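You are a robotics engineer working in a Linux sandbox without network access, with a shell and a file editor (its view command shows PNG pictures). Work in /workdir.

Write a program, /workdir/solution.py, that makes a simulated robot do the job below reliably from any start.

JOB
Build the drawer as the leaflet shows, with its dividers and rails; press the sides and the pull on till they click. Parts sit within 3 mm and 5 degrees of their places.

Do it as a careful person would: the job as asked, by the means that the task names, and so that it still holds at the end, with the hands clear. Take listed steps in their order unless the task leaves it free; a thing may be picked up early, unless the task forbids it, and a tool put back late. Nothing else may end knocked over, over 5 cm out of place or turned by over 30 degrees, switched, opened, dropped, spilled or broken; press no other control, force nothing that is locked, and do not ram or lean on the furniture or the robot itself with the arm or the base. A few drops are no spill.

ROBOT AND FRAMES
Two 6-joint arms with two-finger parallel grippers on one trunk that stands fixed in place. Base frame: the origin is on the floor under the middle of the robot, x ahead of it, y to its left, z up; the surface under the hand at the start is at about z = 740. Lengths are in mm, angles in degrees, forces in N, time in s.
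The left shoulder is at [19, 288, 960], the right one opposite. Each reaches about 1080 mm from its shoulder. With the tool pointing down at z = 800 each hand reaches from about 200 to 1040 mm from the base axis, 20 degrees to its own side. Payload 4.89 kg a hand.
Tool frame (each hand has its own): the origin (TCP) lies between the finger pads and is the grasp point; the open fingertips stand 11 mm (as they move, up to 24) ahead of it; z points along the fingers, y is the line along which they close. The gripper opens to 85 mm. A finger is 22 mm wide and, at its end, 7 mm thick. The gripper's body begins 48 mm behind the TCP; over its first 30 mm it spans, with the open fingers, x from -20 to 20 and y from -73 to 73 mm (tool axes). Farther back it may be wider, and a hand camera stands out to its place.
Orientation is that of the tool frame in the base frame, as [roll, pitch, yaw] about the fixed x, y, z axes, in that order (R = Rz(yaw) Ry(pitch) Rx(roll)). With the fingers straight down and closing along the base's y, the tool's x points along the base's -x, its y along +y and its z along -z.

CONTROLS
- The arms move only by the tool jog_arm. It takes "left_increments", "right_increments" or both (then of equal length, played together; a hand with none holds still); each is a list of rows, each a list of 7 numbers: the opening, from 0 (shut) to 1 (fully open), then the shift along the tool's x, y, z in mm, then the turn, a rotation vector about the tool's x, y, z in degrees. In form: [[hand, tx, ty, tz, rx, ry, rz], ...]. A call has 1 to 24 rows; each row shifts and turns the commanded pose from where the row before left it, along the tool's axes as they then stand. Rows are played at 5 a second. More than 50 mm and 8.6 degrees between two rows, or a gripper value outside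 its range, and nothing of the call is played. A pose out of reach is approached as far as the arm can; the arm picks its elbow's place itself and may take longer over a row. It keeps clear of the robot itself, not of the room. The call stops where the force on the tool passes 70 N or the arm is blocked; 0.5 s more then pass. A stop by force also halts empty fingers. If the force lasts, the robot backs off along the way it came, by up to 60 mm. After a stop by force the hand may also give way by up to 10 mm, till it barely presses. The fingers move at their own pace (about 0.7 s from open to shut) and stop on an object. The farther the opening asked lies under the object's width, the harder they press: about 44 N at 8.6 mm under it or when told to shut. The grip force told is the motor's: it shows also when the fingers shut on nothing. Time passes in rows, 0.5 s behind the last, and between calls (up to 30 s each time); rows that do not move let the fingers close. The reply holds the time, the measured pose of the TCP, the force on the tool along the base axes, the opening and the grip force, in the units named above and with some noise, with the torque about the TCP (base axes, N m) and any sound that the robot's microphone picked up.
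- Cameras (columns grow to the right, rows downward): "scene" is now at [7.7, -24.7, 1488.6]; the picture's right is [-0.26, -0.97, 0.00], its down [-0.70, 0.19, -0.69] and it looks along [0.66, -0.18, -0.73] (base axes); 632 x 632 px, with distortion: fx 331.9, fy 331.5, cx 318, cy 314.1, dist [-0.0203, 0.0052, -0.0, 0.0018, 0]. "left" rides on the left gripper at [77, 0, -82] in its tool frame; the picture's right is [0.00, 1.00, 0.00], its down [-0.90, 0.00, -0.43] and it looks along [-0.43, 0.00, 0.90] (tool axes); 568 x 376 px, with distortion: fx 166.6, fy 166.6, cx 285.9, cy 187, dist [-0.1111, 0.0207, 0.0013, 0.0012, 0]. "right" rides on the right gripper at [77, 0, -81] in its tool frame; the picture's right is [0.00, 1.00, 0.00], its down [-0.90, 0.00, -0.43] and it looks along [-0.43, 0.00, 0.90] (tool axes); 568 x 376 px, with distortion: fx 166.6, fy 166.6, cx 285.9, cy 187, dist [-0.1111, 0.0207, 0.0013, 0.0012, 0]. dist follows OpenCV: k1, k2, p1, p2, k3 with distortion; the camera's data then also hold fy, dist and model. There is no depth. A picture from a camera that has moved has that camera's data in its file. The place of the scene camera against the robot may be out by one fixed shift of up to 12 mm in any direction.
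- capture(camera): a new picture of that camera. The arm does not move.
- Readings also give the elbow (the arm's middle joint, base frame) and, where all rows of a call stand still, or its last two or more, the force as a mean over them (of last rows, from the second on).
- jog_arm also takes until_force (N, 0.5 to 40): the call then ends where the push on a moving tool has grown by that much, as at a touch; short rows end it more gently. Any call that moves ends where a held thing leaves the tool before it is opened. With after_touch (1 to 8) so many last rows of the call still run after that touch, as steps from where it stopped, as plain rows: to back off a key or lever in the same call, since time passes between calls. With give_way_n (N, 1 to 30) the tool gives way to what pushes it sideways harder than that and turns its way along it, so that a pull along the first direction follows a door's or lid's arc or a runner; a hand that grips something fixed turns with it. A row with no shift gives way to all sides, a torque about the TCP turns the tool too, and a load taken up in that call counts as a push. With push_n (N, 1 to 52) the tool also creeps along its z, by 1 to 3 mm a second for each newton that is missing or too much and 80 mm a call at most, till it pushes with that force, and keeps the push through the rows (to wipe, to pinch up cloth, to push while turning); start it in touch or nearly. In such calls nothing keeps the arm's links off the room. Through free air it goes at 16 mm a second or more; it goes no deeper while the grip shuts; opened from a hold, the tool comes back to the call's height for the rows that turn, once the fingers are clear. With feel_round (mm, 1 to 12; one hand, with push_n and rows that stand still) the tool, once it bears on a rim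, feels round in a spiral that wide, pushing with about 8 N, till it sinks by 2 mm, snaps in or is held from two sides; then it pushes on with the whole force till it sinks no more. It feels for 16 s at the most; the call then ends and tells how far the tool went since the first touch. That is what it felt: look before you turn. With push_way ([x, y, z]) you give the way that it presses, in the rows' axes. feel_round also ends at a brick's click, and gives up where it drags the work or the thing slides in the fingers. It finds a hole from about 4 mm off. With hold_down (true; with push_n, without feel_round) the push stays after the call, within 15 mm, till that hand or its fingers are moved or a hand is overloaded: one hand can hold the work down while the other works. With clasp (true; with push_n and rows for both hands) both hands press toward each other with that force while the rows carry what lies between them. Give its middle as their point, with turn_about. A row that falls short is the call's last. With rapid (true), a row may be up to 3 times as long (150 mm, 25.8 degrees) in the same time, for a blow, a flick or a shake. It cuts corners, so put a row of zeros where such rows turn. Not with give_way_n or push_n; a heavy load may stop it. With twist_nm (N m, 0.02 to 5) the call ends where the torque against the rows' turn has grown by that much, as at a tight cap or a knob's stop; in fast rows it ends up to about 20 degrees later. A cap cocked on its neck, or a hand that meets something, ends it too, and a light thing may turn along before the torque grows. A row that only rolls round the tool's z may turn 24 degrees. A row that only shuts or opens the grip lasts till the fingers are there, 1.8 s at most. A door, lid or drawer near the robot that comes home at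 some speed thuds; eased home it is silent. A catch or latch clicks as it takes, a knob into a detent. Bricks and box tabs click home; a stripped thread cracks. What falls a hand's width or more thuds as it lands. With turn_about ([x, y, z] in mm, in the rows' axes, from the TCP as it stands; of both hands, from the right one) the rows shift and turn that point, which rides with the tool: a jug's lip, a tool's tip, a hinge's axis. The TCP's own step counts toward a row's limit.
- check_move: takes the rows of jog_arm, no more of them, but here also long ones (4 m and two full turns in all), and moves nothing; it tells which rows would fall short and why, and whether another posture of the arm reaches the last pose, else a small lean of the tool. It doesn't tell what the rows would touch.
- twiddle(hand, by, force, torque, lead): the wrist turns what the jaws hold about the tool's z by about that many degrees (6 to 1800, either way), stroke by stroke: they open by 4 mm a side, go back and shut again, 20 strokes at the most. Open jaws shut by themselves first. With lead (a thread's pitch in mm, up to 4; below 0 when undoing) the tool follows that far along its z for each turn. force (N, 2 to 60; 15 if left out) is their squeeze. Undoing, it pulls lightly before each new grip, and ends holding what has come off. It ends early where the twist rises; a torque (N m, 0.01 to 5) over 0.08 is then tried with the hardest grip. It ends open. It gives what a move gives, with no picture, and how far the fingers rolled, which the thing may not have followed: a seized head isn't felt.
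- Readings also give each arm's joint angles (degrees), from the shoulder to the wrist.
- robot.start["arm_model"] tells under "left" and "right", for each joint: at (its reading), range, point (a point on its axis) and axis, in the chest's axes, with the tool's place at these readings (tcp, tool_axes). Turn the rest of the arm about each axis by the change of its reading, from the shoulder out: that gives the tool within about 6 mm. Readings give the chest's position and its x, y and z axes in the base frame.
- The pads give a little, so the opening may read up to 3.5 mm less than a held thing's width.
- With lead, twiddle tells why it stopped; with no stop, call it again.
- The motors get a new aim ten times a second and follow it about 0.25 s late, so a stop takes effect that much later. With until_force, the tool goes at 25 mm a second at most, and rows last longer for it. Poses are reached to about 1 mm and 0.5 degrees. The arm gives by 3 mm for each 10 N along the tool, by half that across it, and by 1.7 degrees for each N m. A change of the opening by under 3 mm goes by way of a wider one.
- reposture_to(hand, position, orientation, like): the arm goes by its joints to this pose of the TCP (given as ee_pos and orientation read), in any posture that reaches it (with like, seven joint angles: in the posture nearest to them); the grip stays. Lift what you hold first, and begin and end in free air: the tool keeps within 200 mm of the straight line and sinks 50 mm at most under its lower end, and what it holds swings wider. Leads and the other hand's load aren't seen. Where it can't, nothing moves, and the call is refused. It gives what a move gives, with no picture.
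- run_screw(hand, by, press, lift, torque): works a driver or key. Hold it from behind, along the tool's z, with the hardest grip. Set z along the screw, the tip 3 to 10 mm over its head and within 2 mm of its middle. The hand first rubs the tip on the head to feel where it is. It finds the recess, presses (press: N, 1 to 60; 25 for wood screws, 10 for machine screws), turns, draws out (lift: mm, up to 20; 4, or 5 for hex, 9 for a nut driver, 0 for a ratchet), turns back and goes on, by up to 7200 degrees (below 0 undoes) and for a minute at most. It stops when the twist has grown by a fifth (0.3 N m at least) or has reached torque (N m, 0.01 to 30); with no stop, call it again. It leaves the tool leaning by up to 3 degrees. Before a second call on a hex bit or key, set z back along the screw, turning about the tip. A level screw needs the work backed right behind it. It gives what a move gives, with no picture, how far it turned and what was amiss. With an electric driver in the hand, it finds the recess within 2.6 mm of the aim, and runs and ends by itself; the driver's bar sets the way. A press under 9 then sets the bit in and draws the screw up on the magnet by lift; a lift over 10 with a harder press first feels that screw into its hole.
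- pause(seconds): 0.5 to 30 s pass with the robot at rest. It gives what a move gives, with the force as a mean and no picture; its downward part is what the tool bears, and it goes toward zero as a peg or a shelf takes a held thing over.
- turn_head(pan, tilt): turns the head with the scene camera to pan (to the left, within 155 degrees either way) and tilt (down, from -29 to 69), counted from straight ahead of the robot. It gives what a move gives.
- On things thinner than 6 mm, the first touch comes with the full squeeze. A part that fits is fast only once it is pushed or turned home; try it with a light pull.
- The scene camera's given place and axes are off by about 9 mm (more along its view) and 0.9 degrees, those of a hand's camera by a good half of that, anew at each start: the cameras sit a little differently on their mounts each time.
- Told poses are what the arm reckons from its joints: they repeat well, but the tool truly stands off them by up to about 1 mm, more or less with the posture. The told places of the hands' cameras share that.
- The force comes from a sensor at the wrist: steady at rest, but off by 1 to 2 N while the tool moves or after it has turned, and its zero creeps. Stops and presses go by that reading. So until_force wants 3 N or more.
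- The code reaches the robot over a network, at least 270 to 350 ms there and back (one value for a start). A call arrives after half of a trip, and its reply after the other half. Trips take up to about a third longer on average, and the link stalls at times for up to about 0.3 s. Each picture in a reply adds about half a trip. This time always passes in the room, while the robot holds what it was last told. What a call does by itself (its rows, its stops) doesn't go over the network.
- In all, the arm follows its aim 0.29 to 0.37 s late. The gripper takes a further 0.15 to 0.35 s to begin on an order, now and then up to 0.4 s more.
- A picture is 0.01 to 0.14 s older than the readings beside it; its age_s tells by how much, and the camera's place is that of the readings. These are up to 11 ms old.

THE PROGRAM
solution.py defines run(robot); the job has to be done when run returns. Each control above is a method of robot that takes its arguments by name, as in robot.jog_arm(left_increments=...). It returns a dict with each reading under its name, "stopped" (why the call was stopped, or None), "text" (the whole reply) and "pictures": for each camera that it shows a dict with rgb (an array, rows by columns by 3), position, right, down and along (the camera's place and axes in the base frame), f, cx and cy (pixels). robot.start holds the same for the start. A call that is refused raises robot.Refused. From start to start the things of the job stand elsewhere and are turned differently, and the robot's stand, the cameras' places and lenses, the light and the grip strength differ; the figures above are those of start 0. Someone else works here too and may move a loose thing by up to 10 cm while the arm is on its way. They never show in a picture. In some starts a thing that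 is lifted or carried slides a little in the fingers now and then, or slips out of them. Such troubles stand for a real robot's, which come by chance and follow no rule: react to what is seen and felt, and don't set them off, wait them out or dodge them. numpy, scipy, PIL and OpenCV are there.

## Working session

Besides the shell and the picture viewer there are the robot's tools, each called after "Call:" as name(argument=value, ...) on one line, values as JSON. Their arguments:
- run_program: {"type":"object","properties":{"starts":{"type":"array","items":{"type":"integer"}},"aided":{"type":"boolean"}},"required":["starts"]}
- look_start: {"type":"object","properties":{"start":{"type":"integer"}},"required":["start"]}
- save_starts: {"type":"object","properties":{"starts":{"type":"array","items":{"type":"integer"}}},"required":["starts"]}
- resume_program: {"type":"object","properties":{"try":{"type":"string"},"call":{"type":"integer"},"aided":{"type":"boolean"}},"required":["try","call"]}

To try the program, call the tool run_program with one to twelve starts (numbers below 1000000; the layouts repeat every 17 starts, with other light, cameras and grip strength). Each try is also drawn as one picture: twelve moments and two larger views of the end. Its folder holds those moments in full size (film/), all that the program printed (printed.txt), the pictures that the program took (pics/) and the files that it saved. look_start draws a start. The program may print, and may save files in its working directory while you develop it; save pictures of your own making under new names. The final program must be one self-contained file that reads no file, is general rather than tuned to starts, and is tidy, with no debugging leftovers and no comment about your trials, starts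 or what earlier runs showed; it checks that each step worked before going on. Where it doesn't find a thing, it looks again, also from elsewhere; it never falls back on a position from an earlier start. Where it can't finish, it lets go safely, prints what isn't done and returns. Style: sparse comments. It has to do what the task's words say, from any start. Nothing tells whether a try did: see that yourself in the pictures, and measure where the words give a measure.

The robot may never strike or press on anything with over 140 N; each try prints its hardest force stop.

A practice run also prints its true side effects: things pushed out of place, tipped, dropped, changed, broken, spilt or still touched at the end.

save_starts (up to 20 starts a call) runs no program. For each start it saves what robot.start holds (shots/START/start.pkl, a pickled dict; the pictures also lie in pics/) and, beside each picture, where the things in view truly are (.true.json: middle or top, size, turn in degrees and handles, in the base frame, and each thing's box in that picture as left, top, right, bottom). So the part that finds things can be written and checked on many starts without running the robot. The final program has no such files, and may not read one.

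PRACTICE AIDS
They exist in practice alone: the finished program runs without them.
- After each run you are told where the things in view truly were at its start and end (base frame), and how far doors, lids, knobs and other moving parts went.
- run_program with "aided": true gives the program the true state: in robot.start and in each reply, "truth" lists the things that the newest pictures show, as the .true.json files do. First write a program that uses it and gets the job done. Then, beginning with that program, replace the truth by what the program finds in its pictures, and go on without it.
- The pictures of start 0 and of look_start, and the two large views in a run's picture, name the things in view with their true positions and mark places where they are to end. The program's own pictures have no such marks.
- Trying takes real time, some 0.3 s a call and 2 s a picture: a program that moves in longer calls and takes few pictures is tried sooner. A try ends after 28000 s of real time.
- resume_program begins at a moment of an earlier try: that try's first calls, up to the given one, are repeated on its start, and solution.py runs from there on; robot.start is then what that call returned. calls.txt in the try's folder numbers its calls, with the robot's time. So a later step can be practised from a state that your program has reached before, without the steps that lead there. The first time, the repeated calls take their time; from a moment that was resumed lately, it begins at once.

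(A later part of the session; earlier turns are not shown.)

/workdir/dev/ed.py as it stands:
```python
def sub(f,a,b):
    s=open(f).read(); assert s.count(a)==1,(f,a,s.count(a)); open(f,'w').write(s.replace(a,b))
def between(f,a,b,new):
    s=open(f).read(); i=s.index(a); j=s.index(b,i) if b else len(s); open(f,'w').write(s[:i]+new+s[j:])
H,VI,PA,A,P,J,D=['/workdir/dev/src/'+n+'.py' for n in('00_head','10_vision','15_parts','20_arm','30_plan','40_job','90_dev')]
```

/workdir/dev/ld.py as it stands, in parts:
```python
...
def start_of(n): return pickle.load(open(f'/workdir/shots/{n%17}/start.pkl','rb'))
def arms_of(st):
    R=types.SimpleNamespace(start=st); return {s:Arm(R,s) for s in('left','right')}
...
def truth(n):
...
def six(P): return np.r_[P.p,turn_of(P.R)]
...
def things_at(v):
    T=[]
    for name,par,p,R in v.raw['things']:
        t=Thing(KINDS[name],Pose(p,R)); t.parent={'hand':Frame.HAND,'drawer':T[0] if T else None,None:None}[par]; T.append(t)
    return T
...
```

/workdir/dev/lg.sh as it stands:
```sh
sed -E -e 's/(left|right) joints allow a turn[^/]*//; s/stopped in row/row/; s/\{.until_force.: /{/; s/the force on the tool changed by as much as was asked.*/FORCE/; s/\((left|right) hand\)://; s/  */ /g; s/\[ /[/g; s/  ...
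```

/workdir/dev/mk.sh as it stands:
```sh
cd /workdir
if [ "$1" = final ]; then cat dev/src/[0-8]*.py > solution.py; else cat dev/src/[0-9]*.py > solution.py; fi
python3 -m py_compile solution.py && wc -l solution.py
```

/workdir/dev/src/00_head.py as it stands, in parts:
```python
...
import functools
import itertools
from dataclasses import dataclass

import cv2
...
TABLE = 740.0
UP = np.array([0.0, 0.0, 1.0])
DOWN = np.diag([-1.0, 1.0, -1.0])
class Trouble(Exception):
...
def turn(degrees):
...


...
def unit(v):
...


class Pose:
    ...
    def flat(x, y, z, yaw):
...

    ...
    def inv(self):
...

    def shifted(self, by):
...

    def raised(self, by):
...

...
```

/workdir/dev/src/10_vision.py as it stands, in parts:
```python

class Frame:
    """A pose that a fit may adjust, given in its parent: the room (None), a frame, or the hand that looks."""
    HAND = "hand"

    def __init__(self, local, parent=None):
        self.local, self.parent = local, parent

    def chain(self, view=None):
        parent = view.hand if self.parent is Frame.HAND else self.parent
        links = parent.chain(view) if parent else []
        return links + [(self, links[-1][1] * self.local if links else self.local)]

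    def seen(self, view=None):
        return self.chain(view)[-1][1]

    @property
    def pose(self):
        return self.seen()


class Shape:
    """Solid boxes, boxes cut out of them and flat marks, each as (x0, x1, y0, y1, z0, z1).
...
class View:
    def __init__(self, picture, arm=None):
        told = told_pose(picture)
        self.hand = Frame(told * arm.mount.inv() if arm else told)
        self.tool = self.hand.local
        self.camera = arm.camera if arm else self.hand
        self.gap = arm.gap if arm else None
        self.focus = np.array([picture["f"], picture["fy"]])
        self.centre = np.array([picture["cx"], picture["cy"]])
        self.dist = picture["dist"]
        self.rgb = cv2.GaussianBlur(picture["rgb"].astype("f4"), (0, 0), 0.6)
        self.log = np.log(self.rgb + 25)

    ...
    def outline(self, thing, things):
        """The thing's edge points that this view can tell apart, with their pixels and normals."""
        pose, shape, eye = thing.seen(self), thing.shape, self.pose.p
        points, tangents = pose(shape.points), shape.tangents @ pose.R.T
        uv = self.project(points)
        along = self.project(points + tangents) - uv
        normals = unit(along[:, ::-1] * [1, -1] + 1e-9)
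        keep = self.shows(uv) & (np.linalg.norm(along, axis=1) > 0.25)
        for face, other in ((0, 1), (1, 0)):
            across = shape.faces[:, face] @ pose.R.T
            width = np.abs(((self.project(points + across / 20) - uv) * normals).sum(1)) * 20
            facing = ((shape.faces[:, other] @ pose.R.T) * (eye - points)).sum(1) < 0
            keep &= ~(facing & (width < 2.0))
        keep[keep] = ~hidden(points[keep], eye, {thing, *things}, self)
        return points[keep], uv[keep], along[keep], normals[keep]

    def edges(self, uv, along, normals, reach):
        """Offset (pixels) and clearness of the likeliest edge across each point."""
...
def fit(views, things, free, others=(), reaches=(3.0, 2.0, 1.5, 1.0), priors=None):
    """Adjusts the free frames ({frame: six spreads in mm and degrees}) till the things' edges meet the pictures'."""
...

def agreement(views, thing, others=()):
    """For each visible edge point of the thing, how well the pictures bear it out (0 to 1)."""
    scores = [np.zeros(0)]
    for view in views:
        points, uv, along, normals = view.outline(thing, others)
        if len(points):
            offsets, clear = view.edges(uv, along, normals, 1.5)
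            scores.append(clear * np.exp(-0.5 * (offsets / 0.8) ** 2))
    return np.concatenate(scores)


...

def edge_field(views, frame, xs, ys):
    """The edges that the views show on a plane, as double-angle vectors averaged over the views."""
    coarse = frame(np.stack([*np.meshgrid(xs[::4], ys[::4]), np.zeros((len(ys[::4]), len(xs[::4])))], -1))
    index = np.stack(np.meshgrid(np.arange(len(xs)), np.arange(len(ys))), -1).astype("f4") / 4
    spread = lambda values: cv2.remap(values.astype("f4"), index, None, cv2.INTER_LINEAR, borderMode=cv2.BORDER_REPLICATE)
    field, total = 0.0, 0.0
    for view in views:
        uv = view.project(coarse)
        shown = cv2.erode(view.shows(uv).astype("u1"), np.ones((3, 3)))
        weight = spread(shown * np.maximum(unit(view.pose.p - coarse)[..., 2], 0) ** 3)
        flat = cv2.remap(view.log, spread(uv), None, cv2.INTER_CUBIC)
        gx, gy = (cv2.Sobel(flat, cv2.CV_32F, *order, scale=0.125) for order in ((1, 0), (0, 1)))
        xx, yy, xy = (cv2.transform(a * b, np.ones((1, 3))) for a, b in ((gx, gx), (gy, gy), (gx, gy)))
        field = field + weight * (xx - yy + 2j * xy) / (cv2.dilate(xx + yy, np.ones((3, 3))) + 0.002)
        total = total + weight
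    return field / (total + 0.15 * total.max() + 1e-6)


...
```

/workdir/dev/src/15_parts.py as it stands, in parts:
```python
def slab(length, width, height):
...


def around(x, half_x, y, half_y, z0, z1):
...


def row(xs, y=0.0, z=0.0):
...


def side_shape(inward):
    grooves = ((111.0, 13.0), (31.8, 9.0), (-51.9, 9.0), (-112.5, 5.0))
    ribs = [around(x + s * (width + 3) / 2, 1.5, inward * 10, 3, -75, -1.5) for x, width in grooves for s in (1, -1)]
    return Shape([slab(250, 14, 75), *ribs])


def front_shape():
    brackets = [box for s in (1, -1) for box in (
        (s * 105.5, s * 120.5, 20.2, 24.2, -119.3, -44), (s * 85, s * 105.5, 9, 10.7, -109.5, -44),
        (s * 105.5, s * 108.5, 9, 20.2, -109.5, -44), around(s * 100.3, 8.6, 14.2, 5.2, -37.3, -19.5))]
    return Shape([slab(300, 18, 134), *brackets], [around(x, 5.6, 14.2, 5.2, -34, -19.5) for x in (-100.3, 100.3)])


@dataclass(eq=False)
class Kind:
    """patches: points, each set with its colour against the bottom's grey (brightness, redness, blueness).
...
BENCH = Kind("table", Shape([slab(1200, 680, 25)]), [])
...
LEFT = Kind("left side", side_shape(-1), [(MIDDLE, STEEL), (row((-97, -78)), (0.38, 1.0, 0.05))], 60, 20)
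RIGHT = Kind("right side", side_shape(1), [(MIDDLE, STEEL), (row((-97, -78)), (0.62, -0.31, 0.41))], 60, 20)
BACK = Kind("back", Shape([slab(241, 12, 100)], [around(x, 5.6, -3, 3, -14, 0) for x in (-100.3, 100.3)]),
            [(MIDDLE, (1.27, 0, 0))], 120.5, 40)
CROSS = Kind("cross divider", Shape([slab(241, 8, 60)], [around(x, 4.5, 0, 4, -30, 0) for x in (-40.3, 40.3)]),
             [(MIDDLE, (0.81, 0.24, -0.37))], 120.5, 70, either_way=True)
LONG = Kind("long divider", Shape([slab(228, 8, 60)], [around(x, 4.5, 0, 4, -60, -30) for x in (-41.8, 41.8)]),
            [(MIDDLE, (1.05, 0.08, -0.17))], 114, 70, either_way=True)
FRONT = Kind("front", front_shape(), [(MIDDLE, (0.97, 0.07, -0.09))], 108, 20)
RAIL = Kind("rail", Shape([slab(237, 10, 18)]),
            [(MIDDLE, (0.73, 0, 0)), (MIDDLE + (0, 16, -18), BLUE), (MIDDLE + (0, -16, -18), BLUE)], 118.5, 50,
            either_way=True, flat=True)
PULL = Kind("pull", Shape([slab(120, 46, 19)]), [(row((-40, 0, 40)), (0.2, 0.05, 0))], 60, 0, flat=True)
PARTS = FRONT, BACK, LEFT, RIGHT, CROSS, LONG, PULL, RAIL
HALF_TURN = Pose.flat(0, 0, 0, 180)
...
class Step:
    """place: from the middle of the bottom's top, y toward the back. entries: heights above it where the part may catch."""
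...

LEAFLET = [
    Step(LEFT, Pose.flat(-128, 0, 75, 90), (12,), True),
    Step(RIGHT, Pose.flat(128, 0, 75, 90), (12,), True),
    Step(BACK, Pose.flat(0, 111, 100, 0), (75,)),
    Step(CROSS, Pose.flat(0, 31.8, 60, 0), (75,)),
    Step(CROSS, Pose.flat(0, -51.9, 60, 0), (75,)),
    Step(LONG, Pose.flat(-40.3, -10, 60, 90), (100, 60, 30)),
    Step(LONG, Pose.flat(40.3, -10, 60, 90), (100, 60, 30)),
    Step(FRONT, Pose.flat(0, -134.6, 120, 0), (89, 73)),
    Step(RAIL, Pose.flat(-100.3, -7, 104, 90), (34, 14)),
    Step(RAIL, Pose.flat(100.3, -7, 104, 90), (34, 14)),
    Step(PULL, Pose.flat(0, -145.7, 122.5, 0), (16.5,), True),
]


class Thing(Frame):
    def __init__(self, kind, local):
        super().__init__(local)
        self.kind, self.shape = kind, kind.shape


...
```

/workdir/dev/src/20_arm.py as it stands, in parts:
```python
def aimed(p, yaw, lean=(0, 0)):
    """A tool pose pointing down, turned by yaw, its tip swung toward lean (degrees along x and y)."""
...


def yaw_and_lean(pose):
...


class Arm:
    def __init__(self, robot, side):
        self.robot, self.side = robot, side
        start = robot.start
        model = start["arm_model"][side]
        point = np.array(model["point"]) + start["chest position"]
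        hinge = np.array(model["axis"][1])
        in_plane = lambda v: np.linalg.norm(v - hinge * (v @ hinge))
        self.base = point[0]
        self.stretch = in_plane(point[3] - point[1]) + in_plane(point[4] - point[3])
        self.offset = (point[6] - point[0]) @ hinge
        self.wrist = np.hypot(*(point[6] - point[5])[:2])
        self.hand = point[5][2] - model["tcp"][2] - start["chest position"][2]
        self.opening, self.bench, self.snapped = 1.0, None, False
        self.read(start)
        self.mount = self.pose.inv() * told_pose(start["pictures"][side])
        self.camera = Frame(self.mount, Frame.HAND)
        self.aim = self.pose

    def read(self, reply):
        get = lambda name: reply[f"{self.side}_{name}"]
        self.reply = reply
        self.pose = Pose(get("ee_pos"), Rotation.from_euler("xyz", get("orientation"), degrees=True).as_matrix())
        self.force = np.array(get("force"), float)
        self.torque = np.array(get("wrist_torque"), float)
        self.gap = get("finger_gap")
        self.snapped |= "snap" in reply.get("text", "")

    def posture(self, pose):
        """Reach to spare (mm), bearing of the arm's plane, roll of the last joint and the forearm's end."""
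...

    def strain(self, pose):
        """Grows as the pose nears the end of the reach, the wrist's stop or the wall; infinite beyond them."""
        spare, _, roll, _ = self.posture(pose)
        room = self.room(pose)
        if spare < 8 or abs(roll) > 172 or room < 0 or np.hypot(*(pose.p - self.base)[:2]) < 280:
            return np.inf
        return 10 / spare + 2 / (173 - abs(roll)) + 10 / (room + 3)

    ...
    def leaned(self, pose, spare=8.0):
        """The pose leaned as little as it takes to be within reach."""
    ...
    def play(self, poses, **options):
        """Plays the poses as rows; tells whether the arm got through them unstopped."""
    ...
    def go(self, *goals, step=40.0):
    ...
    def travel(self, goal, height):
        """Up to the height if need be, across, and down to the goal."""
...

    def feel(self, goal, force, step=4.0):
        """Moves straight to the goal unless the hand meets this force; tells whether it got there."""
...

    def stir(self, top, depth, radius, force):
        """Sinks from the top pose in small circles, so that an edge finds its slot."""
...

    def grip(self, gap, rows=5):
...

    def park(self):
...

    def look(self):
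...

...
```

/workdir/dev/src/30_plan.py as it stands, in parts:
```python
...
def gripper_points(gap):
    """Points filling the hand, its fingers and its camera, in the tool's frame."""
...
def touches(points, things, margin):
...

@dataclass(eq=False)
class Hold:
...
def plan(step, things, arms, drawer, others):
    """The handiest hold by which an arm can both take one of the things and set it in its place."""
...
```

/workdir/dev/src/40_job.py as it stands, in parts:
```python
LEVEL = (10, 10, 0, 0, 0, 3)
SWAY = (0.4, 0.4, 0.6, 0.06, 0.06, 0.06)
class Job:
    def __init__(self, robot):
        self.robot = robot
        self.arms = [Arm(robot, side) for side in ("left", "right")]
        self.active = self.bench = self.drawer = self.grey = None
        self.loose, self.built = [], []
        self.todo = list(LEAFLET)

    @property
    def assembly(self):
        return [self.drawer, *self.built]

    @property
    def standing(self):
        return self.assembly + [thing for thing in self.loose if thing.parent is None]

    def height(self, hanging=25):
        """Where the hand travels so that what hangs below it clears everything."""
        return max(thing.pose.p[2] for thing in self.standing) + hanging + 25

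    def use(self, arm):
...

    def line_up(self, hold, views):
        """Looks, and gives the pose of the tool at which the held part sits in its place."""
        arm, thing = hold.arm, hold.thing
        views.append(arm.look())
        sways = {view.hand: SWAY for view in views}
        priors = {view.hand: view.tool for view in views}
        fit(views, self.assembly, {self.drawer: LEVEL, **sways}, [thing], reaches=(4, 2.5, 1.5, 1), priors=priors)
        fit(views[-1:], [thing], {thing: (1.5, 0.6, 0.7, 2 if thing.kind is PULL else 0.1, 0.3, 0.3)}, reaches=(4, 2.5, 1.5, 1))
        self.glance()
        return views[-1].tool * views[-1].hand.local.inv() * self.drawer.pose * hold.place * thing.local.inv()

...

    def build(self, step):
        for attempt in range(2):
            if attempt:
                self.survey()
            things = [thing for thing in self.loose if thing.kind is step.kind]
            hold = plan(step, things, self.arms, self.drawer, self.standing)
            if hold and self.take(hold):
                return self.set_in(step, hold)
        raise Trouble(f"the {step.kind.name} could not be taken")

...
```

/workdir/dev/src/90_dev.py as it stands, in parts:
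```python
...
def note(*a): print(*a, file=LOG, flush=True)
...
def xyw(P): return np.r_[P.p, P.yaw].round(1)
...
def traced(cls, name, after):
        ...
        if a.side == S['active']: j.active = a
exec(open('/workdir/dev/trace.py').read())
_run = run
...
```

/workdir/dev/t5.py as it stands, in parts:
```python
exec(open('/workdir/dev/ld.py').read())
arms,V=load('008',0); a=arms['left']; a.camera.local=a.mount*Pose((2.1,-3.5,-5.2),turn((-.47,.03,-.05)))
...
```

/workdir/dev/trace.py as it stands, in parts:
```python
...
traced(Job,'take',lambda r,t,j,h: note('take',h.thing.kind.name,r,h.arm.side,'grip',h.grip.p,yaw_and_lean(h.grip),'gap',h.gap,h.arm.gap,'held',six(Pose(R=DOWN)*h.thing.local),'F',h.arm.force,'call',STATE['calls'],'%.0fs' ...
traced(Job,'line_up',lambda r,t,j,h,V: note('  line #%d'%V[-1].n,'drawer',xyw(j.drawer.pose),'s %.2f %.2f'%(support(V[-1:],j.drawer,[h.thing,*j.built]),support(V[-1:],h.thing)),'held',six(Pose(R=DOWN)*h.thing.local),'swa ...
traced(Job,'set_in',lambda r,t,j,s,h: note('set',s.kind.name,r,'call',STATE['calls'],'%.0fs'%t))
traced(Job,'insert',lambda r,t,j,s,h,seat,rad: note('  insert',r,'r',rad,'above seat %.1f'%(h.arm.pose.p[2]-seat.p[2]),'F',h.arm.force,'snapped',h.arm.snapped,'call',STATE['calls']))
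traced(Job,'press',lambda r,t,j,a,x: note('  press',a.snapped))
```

```bash
cd /workdir && cat > /tmp/e.py <<'E'
exec(open('/workdir/dev/ed.py').read())
sub(PA,'((111.0, 13.0), (31.8, 9.0), (-51.9, 9.0), (-112.5, 5.0))','((112.7, 13.0), (32.8, 9.0), (-51.2, 9.0), (-112.2, 5.0))')
sub(PA,'inward * 10, 3, -75, -1.5)','inward * 9.8, 2.8, -75, -0.3)')
sub(PA,'return Shape([slab(250, 14, 75), *ribs])','return Shape([slab(250, 14, 75), *ribs], marks=[around(-87.6, 15.3, 0, 6, 0, 0)])')
between(PA,'def front_shape','@dataclass','''def front_shape():
    brackets = [box for s in (1, -1) for box in (
        (s * 105.5, s * 120.3, 21.0, 24.6, -119.3, -44), (s * 85, s * 105.5, 9, 10.7, -109.5, -44),
        (s * 105.5, s * 108.5, 9, 21.0, -109.5, -44), around(s * 100, 8.6, 13.8, 4.8, -37.3, -19.7))]
    return Shape([slab(300, 18, 134), *brackets], [around(x, 5.6, 13.8, 4.8, -34, -19.7) for x in (-100, 100)])


''')
sub(PA,'around(x, 5.6, -3, 3, -14, 0) for x in (-100.3, 100.3)','around(x, 5.5, -3, 3, -14, 0) for x in (-100, 100)')
sub(PA,'(-40.3, 40.3)','(-40, 40)'); sub(PA,'(-41.8, 41.8)','(-42, 42)')
between(PA,'LEAFLET = [','class Thing','''LEAFLET = [
    Step(LEFT, Pose.flat(-128, 0, 75, 90), (12,), True),
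    Step(RIGHT, Pose.flat(128, 0, 75, 90), (12,), True),
    Step(BACK, Pose.flat(0, 112.7, 100, 0), (75,)),
    Step(CROSS, Pose.flat(0, 32.8, 60, 0), (75,)),
    Step(CROSS, Pose.flat(0, -51.2, 60, 0), (75,)),
    Step(LONG, Pose.flat(-40, -9.2, 60, 90), (100, 60, 30)),
    Step(LONG, Pose.flat(40, -9.2, 60, 90), (100, 60, 30)),
    Step(FRONT, Pose.flat(0, -135, 119.3, 0), (89, 73)),
    Step(RAIL, Pose.flat(-100, -6.5, 104, 90), (33, 14)),
    Step(RAIL, Pose.flat(100, -6.5, 104, 90), (33, 14)),
    Step(PULL, Pose.flat(0, -146.2, 121.8, 0), (16.5,), True),
]


''')
sub(PA,'''PARTS = FRONT''','''HAND = Kind("hand", Shape([around(0, 45, 0, 45, -300, -80), around(0, 20, 0, 66, -88, -40), around(0, 19, 0, 42, -40, -15),
                           around(0, 12, 0, 26, -15, 24), around(83, 17, 0, 17, -114, -80)]), [])
PARTS = FRONT''')
sub(PA,'''    def __init__(self, kind, local):
        super().__init__(local)''','''    def __init__(self, kind, local, parent=None):
        super().__init__(local, parent)''')
between(VI,'class Frame','    def seen','''class Frame:
    """A pose that a fit may adjust, given in its parent: the room (None), a frame, or one of a view's two hands."""
    LOOKING, HOLDING = "hand", "holder"

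    def __init__(self, local, parent=None):
        self.local, self.parent = local, parent

    def chain(self, view=None):
        parent = getattr(view, self.parent) if isinstance(self.parent, str) else self.parent
        links = parent.chain(view) if parent else []
        return links + [(self, links[-1][1] * self.local if links else self.local)]

''')
sub(VI,'''        self.hand = Frame(told''','''        self.hand = self.holder = Frame(told''')
sub(VI,'''        self.dist = picture["dist"]
''','''        self.dist = picture["dist"]
        self.screens = []
''')
sub(VI,'{thing, *things}, self)','{thing, *things, *self.screens}, self)')
sub(A,'Frame(self.mount, Frame.HAND)','Frame(self.mount, Frame.LOOKING)')
sub(A,'''    def strain(self''','''    def shadow(self, pose):
        """Points along the arm as seen from above."""
        joints = np.array([self.base, self.posture(pose)[3], pose((0, 0, -self.hand)), pose.p, pose(self.mount.p)])[:, :2]
        return np.concatenate([np.linspace(a, b, 12) for a, b in zip(joints, joints[1:])])

    def strain(self''')
sub(A,'self.opening, self.bench, self.snapped = 1.0, None, False','self.opening, self.bench, self.sounds = 1.0, None, []')
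sub(A,'''        self.snapped |= "snap" in reply.get("text", "")
''','''        self.sounds += re.findall(r"\\b(snap|pop)\\b", reply["text"])
''')
sub(H,'import itertools\n','import itertools\nimport re\n')
open(P,'a').write('''

def lookout(arm, worker, tool, part, others):
    """Where the idle hand best stands to see the face of a part that the worker's tool holds at this pose."""
    target, busy, best = part((0, 0, -30)), worker.shadow(tool), (np.inf, None)
    for bearing, way, (far, high, lean) in itertools.product(
            range(0, 360, 10), (90, -90), ((270, 190, 15), (320, 220, 15), (380, 230, 22))):
        out = turn((0, 0, bearing))[:, 0]
        pose = aimed((0, 0, 0), bearing + way, -lean * out[:2])
        pose = pose.shifted(target + far * out + high * UP - pose(arm.mount.p))
        apart = np.linalg.norm(arm.shadow(pose)[:, None] - busy, axis=2).min()
        cost = arm.strain(pose) + far / 100 + 4 * (out @ part.R[:, 0]) ** 4 + 60 / max(apart - 170, 1e-3)
        if cost < best[0] and not touches(pose(gripper_points(85)), others, 30):
            best = cost, pose
    return best[1]
''')
between(J,'    def line_up','    def build','''    def watch(self, hold, views):
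        """Looks with both hands, and fits the drawer and the held part to what they see."""
        thing, own, side = hold.thing, hold.arm.look(), self.observer.look()
        side.hand, side.holder, side.screens = self.post, own.hand, [Thing(HAND, Pose(), own.hand)]
        views.append(own)
        free = {self.drawer: LEVEL, self.post: (3, 3, 3, 0.3, 0.3, 0.3), **{view.hand: SWAY for view in views}}
        priors = {self.post: side.tool, **{view.hand: view.tool for view in views}}
        fit([*views, side], self.assembly, free, [thing], reaches=(5, 3, 2, 1.5, 1), priors=priors)
        return own, side

    def line_up(self, hold, views):
        """Looks, and gives the pose of the tool at which the held part sits in its place."""
        thing = hold.thing
        own, side = self.watch(hold, views)
        before, tries = thing.local, []
        for slide, pitch in itertools.product((0, 4, -4, 8, 12), (0, 2, -2, 4, -4, 6, -6)):
            thing.local = Pose((0, 0, slide), turn((0, pitch, 0))) * before
            tries.append((support([side], thing, self.assembly, 2.5) - 0.001 * (abs(slide) + 2 * abs(pitch)), thing.local))
        fits = []
        for local in [before] + [local for _, local in sorted(tries, key=lambda pair: -pair[0])[:3]]:
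            thing.local = local
            fit([own, side], [thing], {thing: (3, 1, 3, 2 if thing.kind is PULL else 0.1, 2, 1)}, self.assembly, (4, 2.5, 1.5, 1))
            fits.append((sum(support([view], thing, self.assembly) for view in (own, side)), thing.local))
        thing.local = max(fits, key=lambda pair: pair[0])[1]
        self.seen = own, side
        return own.tool * own.hand.local.inv() * self.drawer.pose * hold.place * thing.local.inv()

    def above(self, hold, seat):
        """How far the higher end of the held part stands above its place."""
        ends = hold.thing.local(row((-0.5, 0.5)) * hold.thing.shape.size)
        return (hold.arm.pose(ends) - seat(ends))[:, 2].max()

    def insert(self, step, hold, seat):
        """Lowers the part past every edge that may catch it, and down to its place."""
        arm = hold.arm
        for entry in step.entries:
            for radius in (1.2, 1.6, 2.0, 2.5):
                if arm.feel(seat.raised(entry + 2.5), 12):
                    arm.stir(seat.raised(entry + 2.5), 8.5, radius, 14)
                seat = self.line_up(hold, [])
                if self.above(hold, seat) < entry - 3:
                    break
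                arm.go(arm.aim.raised(16), step=8)
                arm.go(seat.raised(entry + 8), step=8)
                seat = self.line_up(hold, [])
            else:
                raise Trouble(f"the {hold.thing.kind.name} does not go in")
        arm.feel(seat.raised(4), 12)
        arm.feel(seat.raised(-8), 10, 1.5)

    def set_in(self, step, hold):
        arm, thing, entry = hold.arm, hold.thing, step.entries[0]
        seat = self.drawer.pose * hold.place * thing.local.inv()
        height = self.height(thing.shape.size[2] + 15)
        aside = hold.place.p * [1, 1, 0] @ self.drawer.pose.R.T
        aside = seat.R[:, 1] * -np.sign(seat.R[:, 1] @ aside + 1e-6) * 50
        arm.travel(arm.leaned(seat.shifted(aside + UP * max(height - seat.p[2], entry + 50))), height)
        views = [arm.look()]
        fit(views, self.assembly, {self.drawer: LEVEL}, [thing], reaches=(5, 3, 2, 1.5))
        seat = self.drawer.pose * hold.place * thing.local.inv()
        arm.travel(seat.raised(entry + 30), arm.aim.p[2])
        post = lookout(self.observer, arm, seat, (self.drawer.pose * hold.place).raised(entry), self.standing)
        self.observer.travel(post, TABLE + 260)
        self.post = Frame(self.observer.pose)
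        seat = self.line_up(hold, views)
        arm.go(seat.raised(entry + 8))
        seat = self.line_up(hold, views)
        arm.sounds.clear()
        self.insert(step, hold, seat)
        if step.clicks and not arm.sounds:
            arm.feel(arm.aim.raised(-8), 20, 1.0)
        seat = self.line_up(hold, [])
        arm.play([arm.pose.raised(0.1)])
        arm.grip(hold.gap)
        thing.parent, thing.local = self.drawer, hold.place
        self.loose.remove(thing)
        self.built.append(thing)
        arm.go(arm.aim.raised(50), step=17)
        arm.look()
        self.observer.look()
        if step.clicks and not arm.sounds:
            self.press(arm, thing)
        self.observer.park()

    def press(self, arm, thing):
        """Presses on the part's top with shut fingers."""
        yaw, lean = yaw_and_lean(arm.aim)
        spot = aimed((thing.pose * Pose((0, 11 if thing.kind is PULL else 0, 0))).p, yaw).raised(24)
        arm.go(arm.leaned(spot.raised(25)))
        arm.grip(0)
        for force in (25, 40):
            if not arm.sounds:
                arm.feel(arm.aim.raised(-40), force, 2.0)
        arm.go(arm.aim.raised(40))

''')
sub(J,'''    def height(self''','''    @property
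    def observer(self):
        return next(arm for arm in self.arms if arm is not self.active)

    def height(self''')
sub(J,'Frame.HAND','Frame.HOLDING')
between(VI,'def agreement','def edge_field','''def agreement(views, thing, others=(), reach=1.5):
    """For each visible edge point of the thing, how well the pictures bear it out (0 to 1)."""
    scores = [np.zeros(0)]
    for view in views:
        points, uv, along, normals = view.outline(thing, others)
        if len(points):
            offsets, clear = view.edges(uv, along, normals, reach)
            scores.append(clear * np.exp(-1.75 * (offsets / reach) ** 2))
    return np.concatenate(scores)


def support(views, thing, others=(), reach=1.5):
    scores = agreement(views, thing, others, reach)
    return scores.sum() / (len(scores) + 10)


''')
s=open(D).read().replace('Frame.HAND','Frame.HOLDING'); open(D,'w').write(s)
s=open('/workdir/dev/ld.py').read().replace('Frame.HAND','Frame.HOLDING'); open('/workdir/dev/ld.py','w').write(s)
s=open('/workdir/dev/trace.py').read().split('\n')
s=[l for l in s if not any(k in l for k in("'line_up'","'insert'","'press'"))]
s.append('''def true_off(t,v):
    nm={'left side':'left drawer side','right side':'right drawer side','back':'drawer back','front':'drawer front','rail':'gallery rail','pull':'edge pull'}.get(t.kind.name,t.kind.name)
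    P=t.seen(v); c=P((0,{'left side':-3,'right side':3,'front':8}.get(t.kind.name,0),-t.shape.size[2]/2))
    for x in (SHOTS[-1]['truth'] or [])+(SHOTS[-2]['truth'] or []):
        if x['name']==nm and np.linalg.norm(x['centre']-c)<30: return 'true dz %.1f h %d/%.1f'%(x['centre'][2]-c[2],x['foot_top_z'][1]-x['foot_top_z'][0]-t.shape.size[2],abs(P.R[2,0])*t.shape.size[0])
    return ''
def _lu(r,t,j,h,V):
    o,s=j.seen; x=h.thing; d=(j.drawer.pose*h.place).inv()*x.seen(o)
    sup=lambda v: (lambda a:a.sum()/(len(a)+10))(np.concatenate([agreement([v],b,[x,*j.assembly]) for b in j.assembly]))
    note('  line #%d'%o.n,'D',xyw(j.drawer.pose)[[0,1,3]],'s %.2f %.2f %.2f %.2f'%(sup(o),sup(s),support([o],x,j.assembly),support([s],x,j.assembly)),'held',six(Pose(R=DOWN)*x.local)[:3].round(1),'%.1f'%np.degrees(np.arcsin(x.local.R[2,0])),'off',six(d).round(1),true_off(x,o))
traced(Job,'line_up',_lu)
traced(Job,'insert',lambda r,t,j,s,h,seat: note('  insert above seat %.1f'%(h.arm.pose.p[2]-seat.p[2]),'F',h.arm.force,h.arm.sounds,'call',STATE['calls']))
traced(Job,'press',lambda r,t,j,a,x: note('  press',a.sounds))
''')
open('/workdir/dev/trace.py','w').write('\n'.join(s))
E
python3 /tmp/e.py && sh dev/mk.sh && cat > dev/t7.py <<'E'
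exec(open('/workdir/dev/ld.py').read())
BEN={0:(812,-228,0),1:(830,-210,0),2:(820,-210,0),3:(840,-170,0),4:(860,-220,-1),5:(850,-160,1),6:(900,-150,0),7:(895,-205,0),8:(900,-275,0)}
for n in (0,3,4,7,8,11):
    arms=list(arms_of(start_of(n)).values()); T=truth(n); b=T[0]
    if n in BEN:
        for a in arms: a.bench=Thing(BENCH,Pose.flat(*BEN[n][:2],740,BEN[n][2]+90))
    out=[];t0=time.time()
    for st in LEAFLET:
        L=[t for t in T if t.kind is st.kind and t.parent is None]
        h=plan(st,L,arms,b,T)
        if h is None: continue
        h.thing.parent=b; h.thing.local=h.place; o=[a for a in arms if a is not h.arm][0]; tool=b.pose*h.place*h.grip; part=(b.pose*h.place).raised(st.entries[0])
        p=lookout(o,h.arm,tool,part,T); d=p(o.mount.p)-part.p
        out.append('%s:%d/%d/%d/%d'%(o.side[0],np.degrees(np.arctan2(d[1],d[0])),np.hypot(*d[:2]),np.degrees(np.arccos(abs(unit(d*[1,1,0])@part.R[:,0]))),np.linalg.norm(o.shadow(p)[:,None]-h.arm.shadow(tool),axis=2).min()))
    print(n,' '.join(out),round(time.time()-t0))
E
python3 dev/t7.py
```

```text
1065 solution.py
0 l:100/270/83/260 l:100/270/83/260 l:160/320/65/259 l:160/270/66/264 l:160/269/66/264 l:100/270/83/263 l:100/270/83/263 l:160/319/65/264 l:100/270/83/262 l:109/270/74/262 l:160/269/65/237 5
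3 r:-109/269/79/259 l:89/270/81/260 l:160/269/79/230 r:180/270/81/267 r:180/270/81/267 r:-90/270/81/267 r:-90/270/81/267 l:170/270/89/246 l:89/270/81/261 r:-100/270/89/261 l:160/269/79/260 3
4 l:160/269/79/260 l:160/269/79/233 l:89/270/81/262 l:89/270/81/262 l:89/270/81/262 r:180/270/80/268 l:160/270/79/270 l:100/270/71/255 l:160/269/79/265 r:180/270/81/283 l:100/270/71/256 7
7 l:160/269/64/237 l:160/269/64/242 l:100/270/86/264 l:100/270/86/264 l:100/270/86/264 l:160/319/64/243 l:160/319/64/224 l:109/270/76/261 r:-170/270/86/262 l:160/319/64/228 l:109/270/76/260 3
8 l:100/270/71/260 l:100/270/71/255 l:150/320/68/263 l:150/270/68/272 l:150/270/68/272 l:89/270/82/262 l:100/270/71/255 l:160/269/77/232 l:89/270/82/262 l:100/270/71/261 l:150/270/68/260 4
11 r:-130/270/74/258 r:-140/270/84/243 r:-80/320/64/257 r:-80/320/64/257 r:-90/320/54/276 r:-130/270/74/271 r:-140/270/84/268 r:-90/320/54/218 r:-140/270/84/264 r:-149/270/85/256 r:-90/320/54/254 3
```

Call:
run_program(starts=[1,4,5,8,9,11], aided=true)

```text
start 1: the program ran to its end; ended at 210 s after 86 calls; force stops 0; side effects: none; picture: runs/015_start1/film.png
truly, at the start (base frame, mm): drawer bottom middle [660.0, -205.0, 754.0], turned -97.0 degrees; drawer back middle [710.0, -529.0, 799.0], turned 1.0 degrees; drawer front middle [711.0, -591.0, 816.0], turned 1.0 degrees; cross divider middle [675.0, 100.0, 779.0], turned -1.0 degrees; long divider middle [676.0, 192.0, 779.0], turned -1.0 degrees; cross divider middle [675.0, 146.0, 779.0], turned -1.0 degrees; long divider middle [676.0, 238.0, 779.0], turned -1.0 degrees; gallery rail middle [883.0, 183.0, 749.0], turned -28.0 degrees; gallery rail middle [879.0, -344.0, 749.0], turned 179.0 degrees; left drawer side middle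 [674.0, 47.0, 786.0], turned -91.0 degrees; right drawer side middle [709.0, -464.0, 786.0], turned -89.0 degrees; edge pull middle [848.0, -110.0, 749.0], turned -96.0 degrees; board rack middle [675.0, 144.0, 753.0], turned -91.0 degrees
truly, at the end (base frame, mm): drawer bottom middle [660.0, -207.0, 754.0], turned -97.0 degrees; drawer back middle [710.0, -529.0, 799.0], turned 1.0 degrees; drawer front middle [711.0, -591.0, 816.0], turned 1.0 degrees; cross divider middle [675.0, 100.0, 779.0], turned -1.0 degrees; long divider middle [676.0, 192.0, 779.0], turned -1.0 degrees; cross divider middle [675.0, 146.0, 779.0], turned -1.0 degrees; long divider middle [676.0, 238.0, 779.0], turned -1.0 degrees; gallery rail middle [883.0, 183.0, 749.0], turned -28.0 degrees; gallery rail middle [879.0, -344.0, 749.0], turned 179.0 degrees; left drawer side middle [674.0, -83.0, 794.0], turned -97.0 degrees; right drawer side middle [708.0, -464.0, 786.0], turned -89.0 degrees; edge pull middle [848.0, -110.0, 749.0], turned -96.0 degrees; board rack middle [710.0, -533.0, 753.0], turned -89.0 degrees
the right arm was stopped: stopped in row 5 (right hand): the held thing left the tool; the commanded pose is now the measured one

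start 4: the program ran to its end; ended at 348 s after 153 calls; force stops 0; side effects: none; picture: runs/015_start4/film.png
truly, at the start (base frame, mm): drawer bottom middle [720.0, -177.0, 754.0], turned -9.0 degrees; drawer back middle [725.0, -544.0, 799.0], turned 13.0 degrees; drawer front middle [739.0, -605.0, 816.0], turned 13.0 degrees; cross divider middle [768.0, 86.0, 779.0], turned 2.0 degrees; long divider middle [764.0, 178.0, 779.0], turned 2.0 degrees; cross divider middle [766.0, 132.0, 779.0], turned 2.0 degrees; long divider middle [762.0, 224.0, 779.0], turned 2.0 degrees; gallery rail middle [953.0, 16.0, 749.0], turned 14.0 degrees; gallery rail middle [931.0, -412.0, 749.0], turned -7.0 degrees; left drawer side middle [770.0, 33.0, 786.0], turned -88.0 degrees; right drawer side middle [771.0, -375.0, 777.0], turned 103.0 degrees; edge pull middle [960.0, -215.0, 749.0], turned -96.0 degrees; board rack middle [766.0, 130.0, 753.0], turned -88.0 degrees; board rack middle [726.0, -548.0, 753.0], turned -77.0 degrees
truly, at the end (base frame, mm): drawer bottom middle [719.0, -176.0, 754.0], turned -9.0 degrees; drawer back middle [736.0, -65.0, 806.0], turned -9.0 degrees; drawer front middle [739.0, -605.0, 816.0], turned 13.0 degrees; cross divider middle [764.0, 58.0, 779.0], turned 1.0 degrees; long divider middle [764.0, 178.0, 779.0], turned 2.0 degrees; cross divider middle [766.0, 132.0, 779.0], turned 2.0 degrees; long divider middle [762.0, 224.0, 779.0], turned 2.0 degrees; gallery rail middle [953.0, 16.0, 749.0], turned 14.0 degrees; gallery rail middle [931.0, -412.0, 749.0], turned -7.0 degrees; left drawer side middle [596.0, -157.0, 794.0], turned -9.0 degrees; right drawer side middle [843.0, -195.0,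 794.0], turned -9.0 degrees; edge pull middle [960.0, -215.0, 749.0], turned -96.0 degrees; board rack middle [766.0, 130.0, 753.0], turned -88.0 degrees
the right arm was stopped: stopped in row 11 (right hand): the held thing left the tool; the commanded pose is now the measured one

start 5: the program ran to its end; ended at 514 s after 223 calls; force stops 0; side effects: none; picture: runs/015_start5/film.png
truly, at the start (base frame, mm): drawer bottom middle [642.0, -121.0, 754.0], turned 90.0 degrees; drawer back middle [662.0, -452.0, 799.0], turned 25.0 degrees; drawer front middle [689.0, -508.0, 816.0], turned 25.0 degrees; cross divider middle [680.0, 122.0, 779.0], turned -5.0 degrees; long divider middle [688.0, 214.0, 779.0], turned -5.0 degrees; cross divider middle [684.0, 168.0, 779.0], turned -5.0 degrees; long divider middle [692.0, 260.0, 779.0], turned -5.0 degrees; gallery rail middle [848.0, 64.0, 749.0], turned 10.0 degrees; gallery rail middle [897.0, -416.0, 749.0], turned -6.0 degrees; left drawer side middle [675.0, 69.0, 786.0], turned -95.0 degrees; right drawer side middle [635.0, -393.0, 786.0], turned -65.0 degrees; edge pull middle [867.0, -149.0, 749.0], turned 132.0 degrees; board rack middle [684.0, 166.0, 753.0], turned -95.0 degrees; board rack middle [664.0, -456.0, 753.0], turned -65.0 degrees
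truly, at the end (base frame, mm): drawer bottom middle [642.0, -121.0, 754.0], turned 91.0 degrees; drawer back middle [529.0, -124.0, 806.0], turned 91.0 degrees; drawer front middle [689.0, -508.0, 816.0], turned 25.0 degrees; cross divider middle [693.0, -121.0, 786.0], turned -89.0 degrees; long divider middle [688.0, 214.0, 779.0], turned -5.0 degrees; cross divider middle [609.0, -122.0, 786.0], turned -89.0 degrees; long divider middle [692.0, 260.0, 779.0], turned -5.0 degrees; gallery rail middle [848.0, 64.0, 749.0], turned 10.0 degrees; gallery rail middle [897.0, -416.0, 749.0], turned -6.0 degrees; left drawer side middle [644.0, -246.0, 794.0], turned 91.0 degrees; right drawer side middle [640.0, 4.0, 794.0], turned 91.0 degrees; edge pull middle [867.0, -149.0, 749.0], turned 132.0 degrees; board rack middle [684.0, 166.0, 753.0], turned -95.0 degrees; board rack middle [664.0, -456.0, 753.0], turned -65.0 degrees
the left arm was stopped: stopped in row 10 (left hand): the held thing left the tool; the commanded pose is now the measured one

start 8: the program ran to its end; ended at 1056 s after 484 calls; force stops 0; side effects: none; picture: runs/015_start8/film.png
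truly, at the start (base frame, mm): drawer bottom middle [722.0, -254.0, 754.0], turned -98.0 degrees; drawer back middle [767.0, -544.0, 799.0], turned 2.0 degrees; drawer front middle [726.0, -750.0, 807.0], turned -19.0 degrees; cross divider middle [701.0, 17.0, 779.0], turned 8.0 degrees; long divider middle [688.0, 108.0, 779.0], turned 8.0 degrees; cross divider middle [695.0, 63.0, 779.0], turned 8.0 degrees; long divider middle [682.0, 154.0, 779.0], turned 8.0 degrees; gallery rail middle [907.0, -76.0, 749.0], turned -5.0 degrees; gallery rail middle [981.0, -515.0, 749.0], turned 173.0 degrees; left drawer side middle [714.0, -70.0, 777.0], turned 92.0 degrees; right drawer side middle [765.0, -479.0, 786.0], turned -88.0 degrees; edge pull middle [949.0, -302.0, 749.0], turned -102.0 degrees; board rack middle [695.0, 61.0, 753.0], turned -82.0 degrees; board rack middle [768.0, -548.0, 753.0], turned -88.0 degrees
truly, at the end (base frame, mm): drawer bottom middle [721.0, -252.0, 754.0], turned -97.0 degrees; drawer back middle [833.0, -265.0, 806.0], turned -97.0 degrees; drawer front middle [595.0, -237.0, 808.0], turned -97.0 degrees; cross divider middle [754.0, -256.0, 786.0], turned 83.0 degrees; long divider middle [717.0, -211.0, 786.0], turned -7.0 degrees; cross divider middle [671.0, -246.0, 786.0], turned 83.0 degrees; long divider middle [708.0, -291.0, 786.0], turned -7.0 degrees; gallery rail middle [726.0, -152.0, 851.0], turned -97.0 degrees; gallery rail middle [702.0, -350.0, 851.0], turned -97.0 degrees; left drawer side middle [736.0, -128.0, 794.0], turned -97.0 degrees; right drawer side middle [706.0, -376.0, 794.0], turned -97.0 degrees; edge pull middle [577.0, -235.0, 868.0], turned -97.0 degrees

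start 9: the program ran to its end; ended at 1022 s after 478 calls; force stops 0; side effects: none; picture: runs/015_start9/film.png
truly, at the start (base frame, mm): drawer bottom middle [653.0, -225.0, 754.0], turned -96.0 degrees; drawer back middle [673.0, -488.0, 799.0], turned -3.0 degrees; drawer front middle [669.0, -551.0, 816.0], turned -3.0 degrees; cross divider middle [690.0, 37.0, 779.0], turned 5.0 degrees; long divider middle [683.0, 129.0, 779.0], turned 5.0 degrees; cross divider middle [687.0, 83.0, 779.0], turned 5.0 degrees; long divider middle [679.0, 175.0, 779.0], turned 5.0 degrees; gallery rail middle [866.0, 27.0, 749.0], turned 1.0 degrees; gallery rail middle [881.0, -462.0, 749.0], turned 16.0 degrees; left drawer side middle [694.0, -16.0, 786.0], turned -85.0 degrees; right drawer side middle [676.0, -424.0, 786.0], turned -93.0 degrees; edge pull middle [863.0, -213.0, 749.0], turned -98.0 degrees; board rack middle [687.0, 81.0, 753.0], turned -85.0 degrees; board rack middle [673.0, -492.0, 753.0], turned -93.0 degrees; drawer leaflet middle [1018.0, -117.0, 873.0], turned -92.0 degrees
truly, at the end (base frame, mm): drawer bottom middle [654.0, -226.0, 754.0], turned -96.0 degrees; drawer back middle [766.0, -237.0, 806.0], turned -96.0 degrees; drawer front middle [527.0, -213.0, 808.0], turned -96.0 degrees; cross divider middle [687.0, -230.0, 786.0], turned 84.0 degrees; long divider middle [649.0, -185.0, 786.0], turned -6.0 degrees; cross divider middle [603.0, -221.0, 786.0], turned 84.0 degrees; long divider middle [640.0, -265.0, 786.0], turned -6.0 degrees; gallery rail middle [636.0, -325.0, 851.0], turned -96.0 degrees; gallery rail middle [658.0, -126.0, 851.0], turned 84.0 degrees; left drawer side middle [667.0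, -102.0, 794.0], turned -96.0 degrees; right drawer side middle [641.0, -350.0, 794.0], turned -96.0 degrees; edge pull middle [509.0, -210.0, 868.0], turned 84.0 degrees; board rack middle [673.0, -492.0, 753.0], turned -93.0 degrees

start 11: the program ran to its end; ended at 1061 s after 480 calls; force stops 0; side effects: none; picture: runs/015_start11/film.png
truly, at the start (base frame, mm): drawer bottom middle [726.0, 348.0, 754.0], turned 35.0 degrees; drawer back middle [932.0, 194.0, 799.0], turned 44.0 degrees; drawer front middle [975.0, 149.0, 816.0], turned 44.0 degrees; cross divider middle [516.0, 531.0, 779.0], turned 48.0 degrees; long divider middle [448.0, 592.0, 779.0], turned 48.0 degrees; cross divider middle [482.0, 562.0, 779.0], turned 48.0 degrees; long divider middle [414.0, 623.0, 779.0], turned 48.0 degrees; gallery rail middle [701.0, 665.0, 749.0], turned 44.0 degrees; gallery rail middle [1022.0, 366.0, 749.0], turned 41.0 degrees; left drawer side middle [556.0, 495.0, 786.0], turned -42.0 degrees; right drawer side middle [887.0, 240.0, 786.0], turned -46.0 degrees; edge pull middle [872.0, 505.0, 749.0], turned -45.0 degrees; board rack middle [484.0, 560.0, 753.0], turned -42.0 degrees
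truly, at the end (base frame, mm): drawer bottom middle [726.0, 346.0, 754.0], turned 35.0 degrees; drawer back middle [661.0, 439.0, 806.0], turned 35.0 degrees; drawer front middle [798.0, 242.0, 808.0], turned 35.0 degrees; cross divider middle [754.0, 304.0, 786.0], turned 34.0 degrees; long divider middle [764.0, 361.0, 786.0], turned -55.0 degrees; cross divider middle [707.0, 373.0, 786.0], turned 34.0 degrees; long divider middle [697.0, 316.0, 786.0], turned -56.0 degrees; gallery rail middle [647.0, 284.0, 851.0], turned 35.0 degrees; gallery rail middle [811.0, 397.0, 851.0], turned 35.0 degrees; left drawer side middle [623.0, 275.0, 794.0], turned 35.0 degrees; right drawer side middle [828.0, 417.0, 794.0], turned 35.0 degrees; edge pull middle [809.0, 226.0, 868.0], turned 34.0 degrees; board rack middle [483.0, 560.0, 753.0], turned -42.0 degrees
```

```bash
cd /workdir; for n in 1 4 5; do sh dev/lg.sh 015_start$n 230 | tail -4 | head -3; done; for n in 8 9 11; do sh dev/lg.sh 015_start$n 150 | sed -n '/STEP pull/,$p' | grep -E "jog|insert|press|END"; done;  sh dev/lg.sh 015_start4 170 | grep -E "STEP|line|insert"
```

```text
 there True #37 [709.4 -467.8 824. 0.8] [0.48 0.46 0.6] like 0.71
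 jog 86 r 5 {} [709.2 -466.9 863.8] F [0.2 0.2 -0.7] T [-0.01 0.02 -0.04] gap 0.0 / row 5 the held thing left the tool; the commanded pose is now the measured one
take TROUBLE the right arm was stopped: row 5 the held thing left the tool; the commanded pose is now the measured one
take cross divider True right grip [20. 0. -8.] (180.0, ([0., 0.])) gap 28.0 8.0 held [20.94 0. 8.56 0.16 0. 180.] F [0.1 -0.1 -1.5] call 152 16s
 jog 153 r 12 {} [712.5 -99.5 983.2] F [0.7 -0.2 0.2] T [0.05 0.09 -0.01] gap 0.0 / heard: thud / row 11 the held thing left the tool; the commanded pose is now the measured one
set_in TROUBLE the right arm was stopped: row 11 the held thing left the tool; the commanded pose is now the measured one
take long divider True left grip [20. 0. -8.] (180.0, ([0., 0.])) gap 28.0 8.0 held [20.02 0. 7.97 0.31 -0. -180.] F [0.5 -0.1 -1.] call 222 20s
 jog 223 l 15 {} [657.4 134.7 982.4] F [0.7 2.4 -0.4] T [-0.27 0.08 -0.06] gap 0.0 / heard: thud / row 10 the held thing left the tool; the commanded pose is now the measured one
set_in TROUBLE the left arm was stopped: row 10 the held thing left the tool; the commanded pose is now the measured one
 jog 475 r 8 {10} [576.3 -235.6 886.3] F [1. -0.5 0.7] T [-0.06 -0.17 -0.24] gap 46.3 / heard: snap / row 7 FORCE
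 insert above seat 0.9 F [1. -0.5 0.7] ['snap'] call 475
END 484 calls 206 shots 1875 s jog 1054 capture 329
 jog 462 r 8 {10} [508.3 -212.3 886.3] F [-0.7 0.9 1.1] T [-0.19 0.02 -0.26] gap 46.5 / row 7 FORCE
 insert above seat 0.7 F [-0.7 0.9 1.1] [] call 462
 jog 474 r 20 {25} [519.5 -212.9 901.7] F [-0.2 0. 1.4] T [0.05 0.05 0.] gap 0.0 / row 20 FORCE
 jog 475 r 20 {40} [520. -212.8 901.7] F [-1.1 0.3 4.7] T [0. -0.02 0.] gap 0.0 / row 10 FORCE
 press []
END 478 calls 201 shots 1751 s jog 959 capture 308
 jog 470 l 8 {10} [804.3 223.2 888.1] F [1. 0.2 1.2] T [-0.09 0.09 0.05] gap 46.4 / heard: snap / row 7 FORCE
 insert above seat 0.6 F [1. 0.2 1.2] ['snap'] call 470
END 480 calls 201 shots 1830 s jog 1028 capture 313
STEP left side call 44
 line #25 D [719. -176.9 -8.8] s 0.67 0.57 0.63 0.60 held [0.8 0. 4.2] 0.6 off [0.2 0.3 38.1 0.3 0.1 0.1] true dz -0.5 h 1/0.3
 line #27 D [719. -176.8 -8.8] s 0.66 0.56 0.63 0.61 held [0.7 0.1 4.4] 0.7 off [-0.8 0.4 20.9 -0.2 0.2 0.2] true dz -0.4 h 1/0.9
 line #29 D [719.9 -176.6 -8.9] s 0.68 0.55 0.62 0.56 held [0.8 0.1 3.9] 0.5 off [-0.4 0.3 5.9 0.1 -0.1 -0.1] true dz -0.4 h 1/0.3
 insert above seat 0.8 F [-0.3 -0.2 -1.7] ['snap'] call 69
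 line #31 D [720.1 -176.3 -8.9] s 0.69 0.59 0.63 0.62 held [0.8 0.1 4.1] 0.5 off [0.1 0.8 0.4 0. 0.1 -0.1] true dz 0.1 h 0/0.4
STEP right side call 77
 line #39 D [719.3 -176.5 -9.] s 0.63 0.68 0.55 0.57 held [-0.8 0.6 6.7] 0.5 off [0.7 -1.4 42.8 -0.2 0.8 0.3] true dz -0.3 h 2/3.5
 line #41 D [719. -176.5 -8.9] s 0.63 0.67 0.55 0.57 held [-0.5 0.6 6.8] 0.7 off [-0.3 -0.7 19.4 0.2 0.4 -0.2] true dz 0.1 h 1/1.9
 line #43 D [718.4 -176.2 -8.8] s 0.60 0.67 0.58 0.47 held [-0.4 0.2 6.3] 0.3 off [-0.7 -0.5 6.5 -0.3 -0.5 -0.1] true dz 1.0 h 4/2.3
 insert above seat -0.1 F [3.3 -0.6 -2.2] ['snap'] call 102
 line #45 D [717. -176.1 -8.8] s 0.64 0.67 0.56 0.56 held [-0.3 -0.2 6.6] 0.5 off [0.3 -1.1 -0.8 0. 0.3 -0.3] true dz 1.3 h 0/1.3
STEP back call 110
 line #53 D [718.1 -175.6 -8.7] s 0.58 0.52 0.56 0.72 held [21.5 0.2 4.7] 2.2 off [1.6 -0.2 101. -0.2 2.6 0.] true dz -0.0 h 10/11.0
 line #55 D [718.2 -175.4 -8.7] s 0.54 0.52 0.57 0.71 held [21.5 0.3 5.1] 2.2 off [-0.5 -0.1 83.7 0.1 -0. 0.1] true dz -0.7 h 1/0.2
 line #57 D [718.3 -175.2 -8.7] s 0.53 0.55 0.55 0.75 held [21.6 0.4 5.5] 2.1 off [0.5 -0.5 69.7 0.1 -0.2 0.] true dz -0.7 h 1/0.8
 insert above seat 0.6 F [-0.3 0. 0.8] [] call 135
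 line #59 D [718.2 -175.3 -8.8] s 0.53 0.52 0.56 0.76 held [21.6 0.5 5.1] 2.3 off [-0.2 0.4 0.6 -0.3 0.1 0.2] true dz -0.6 h 0/0.3
STEP cross divider call 143
```

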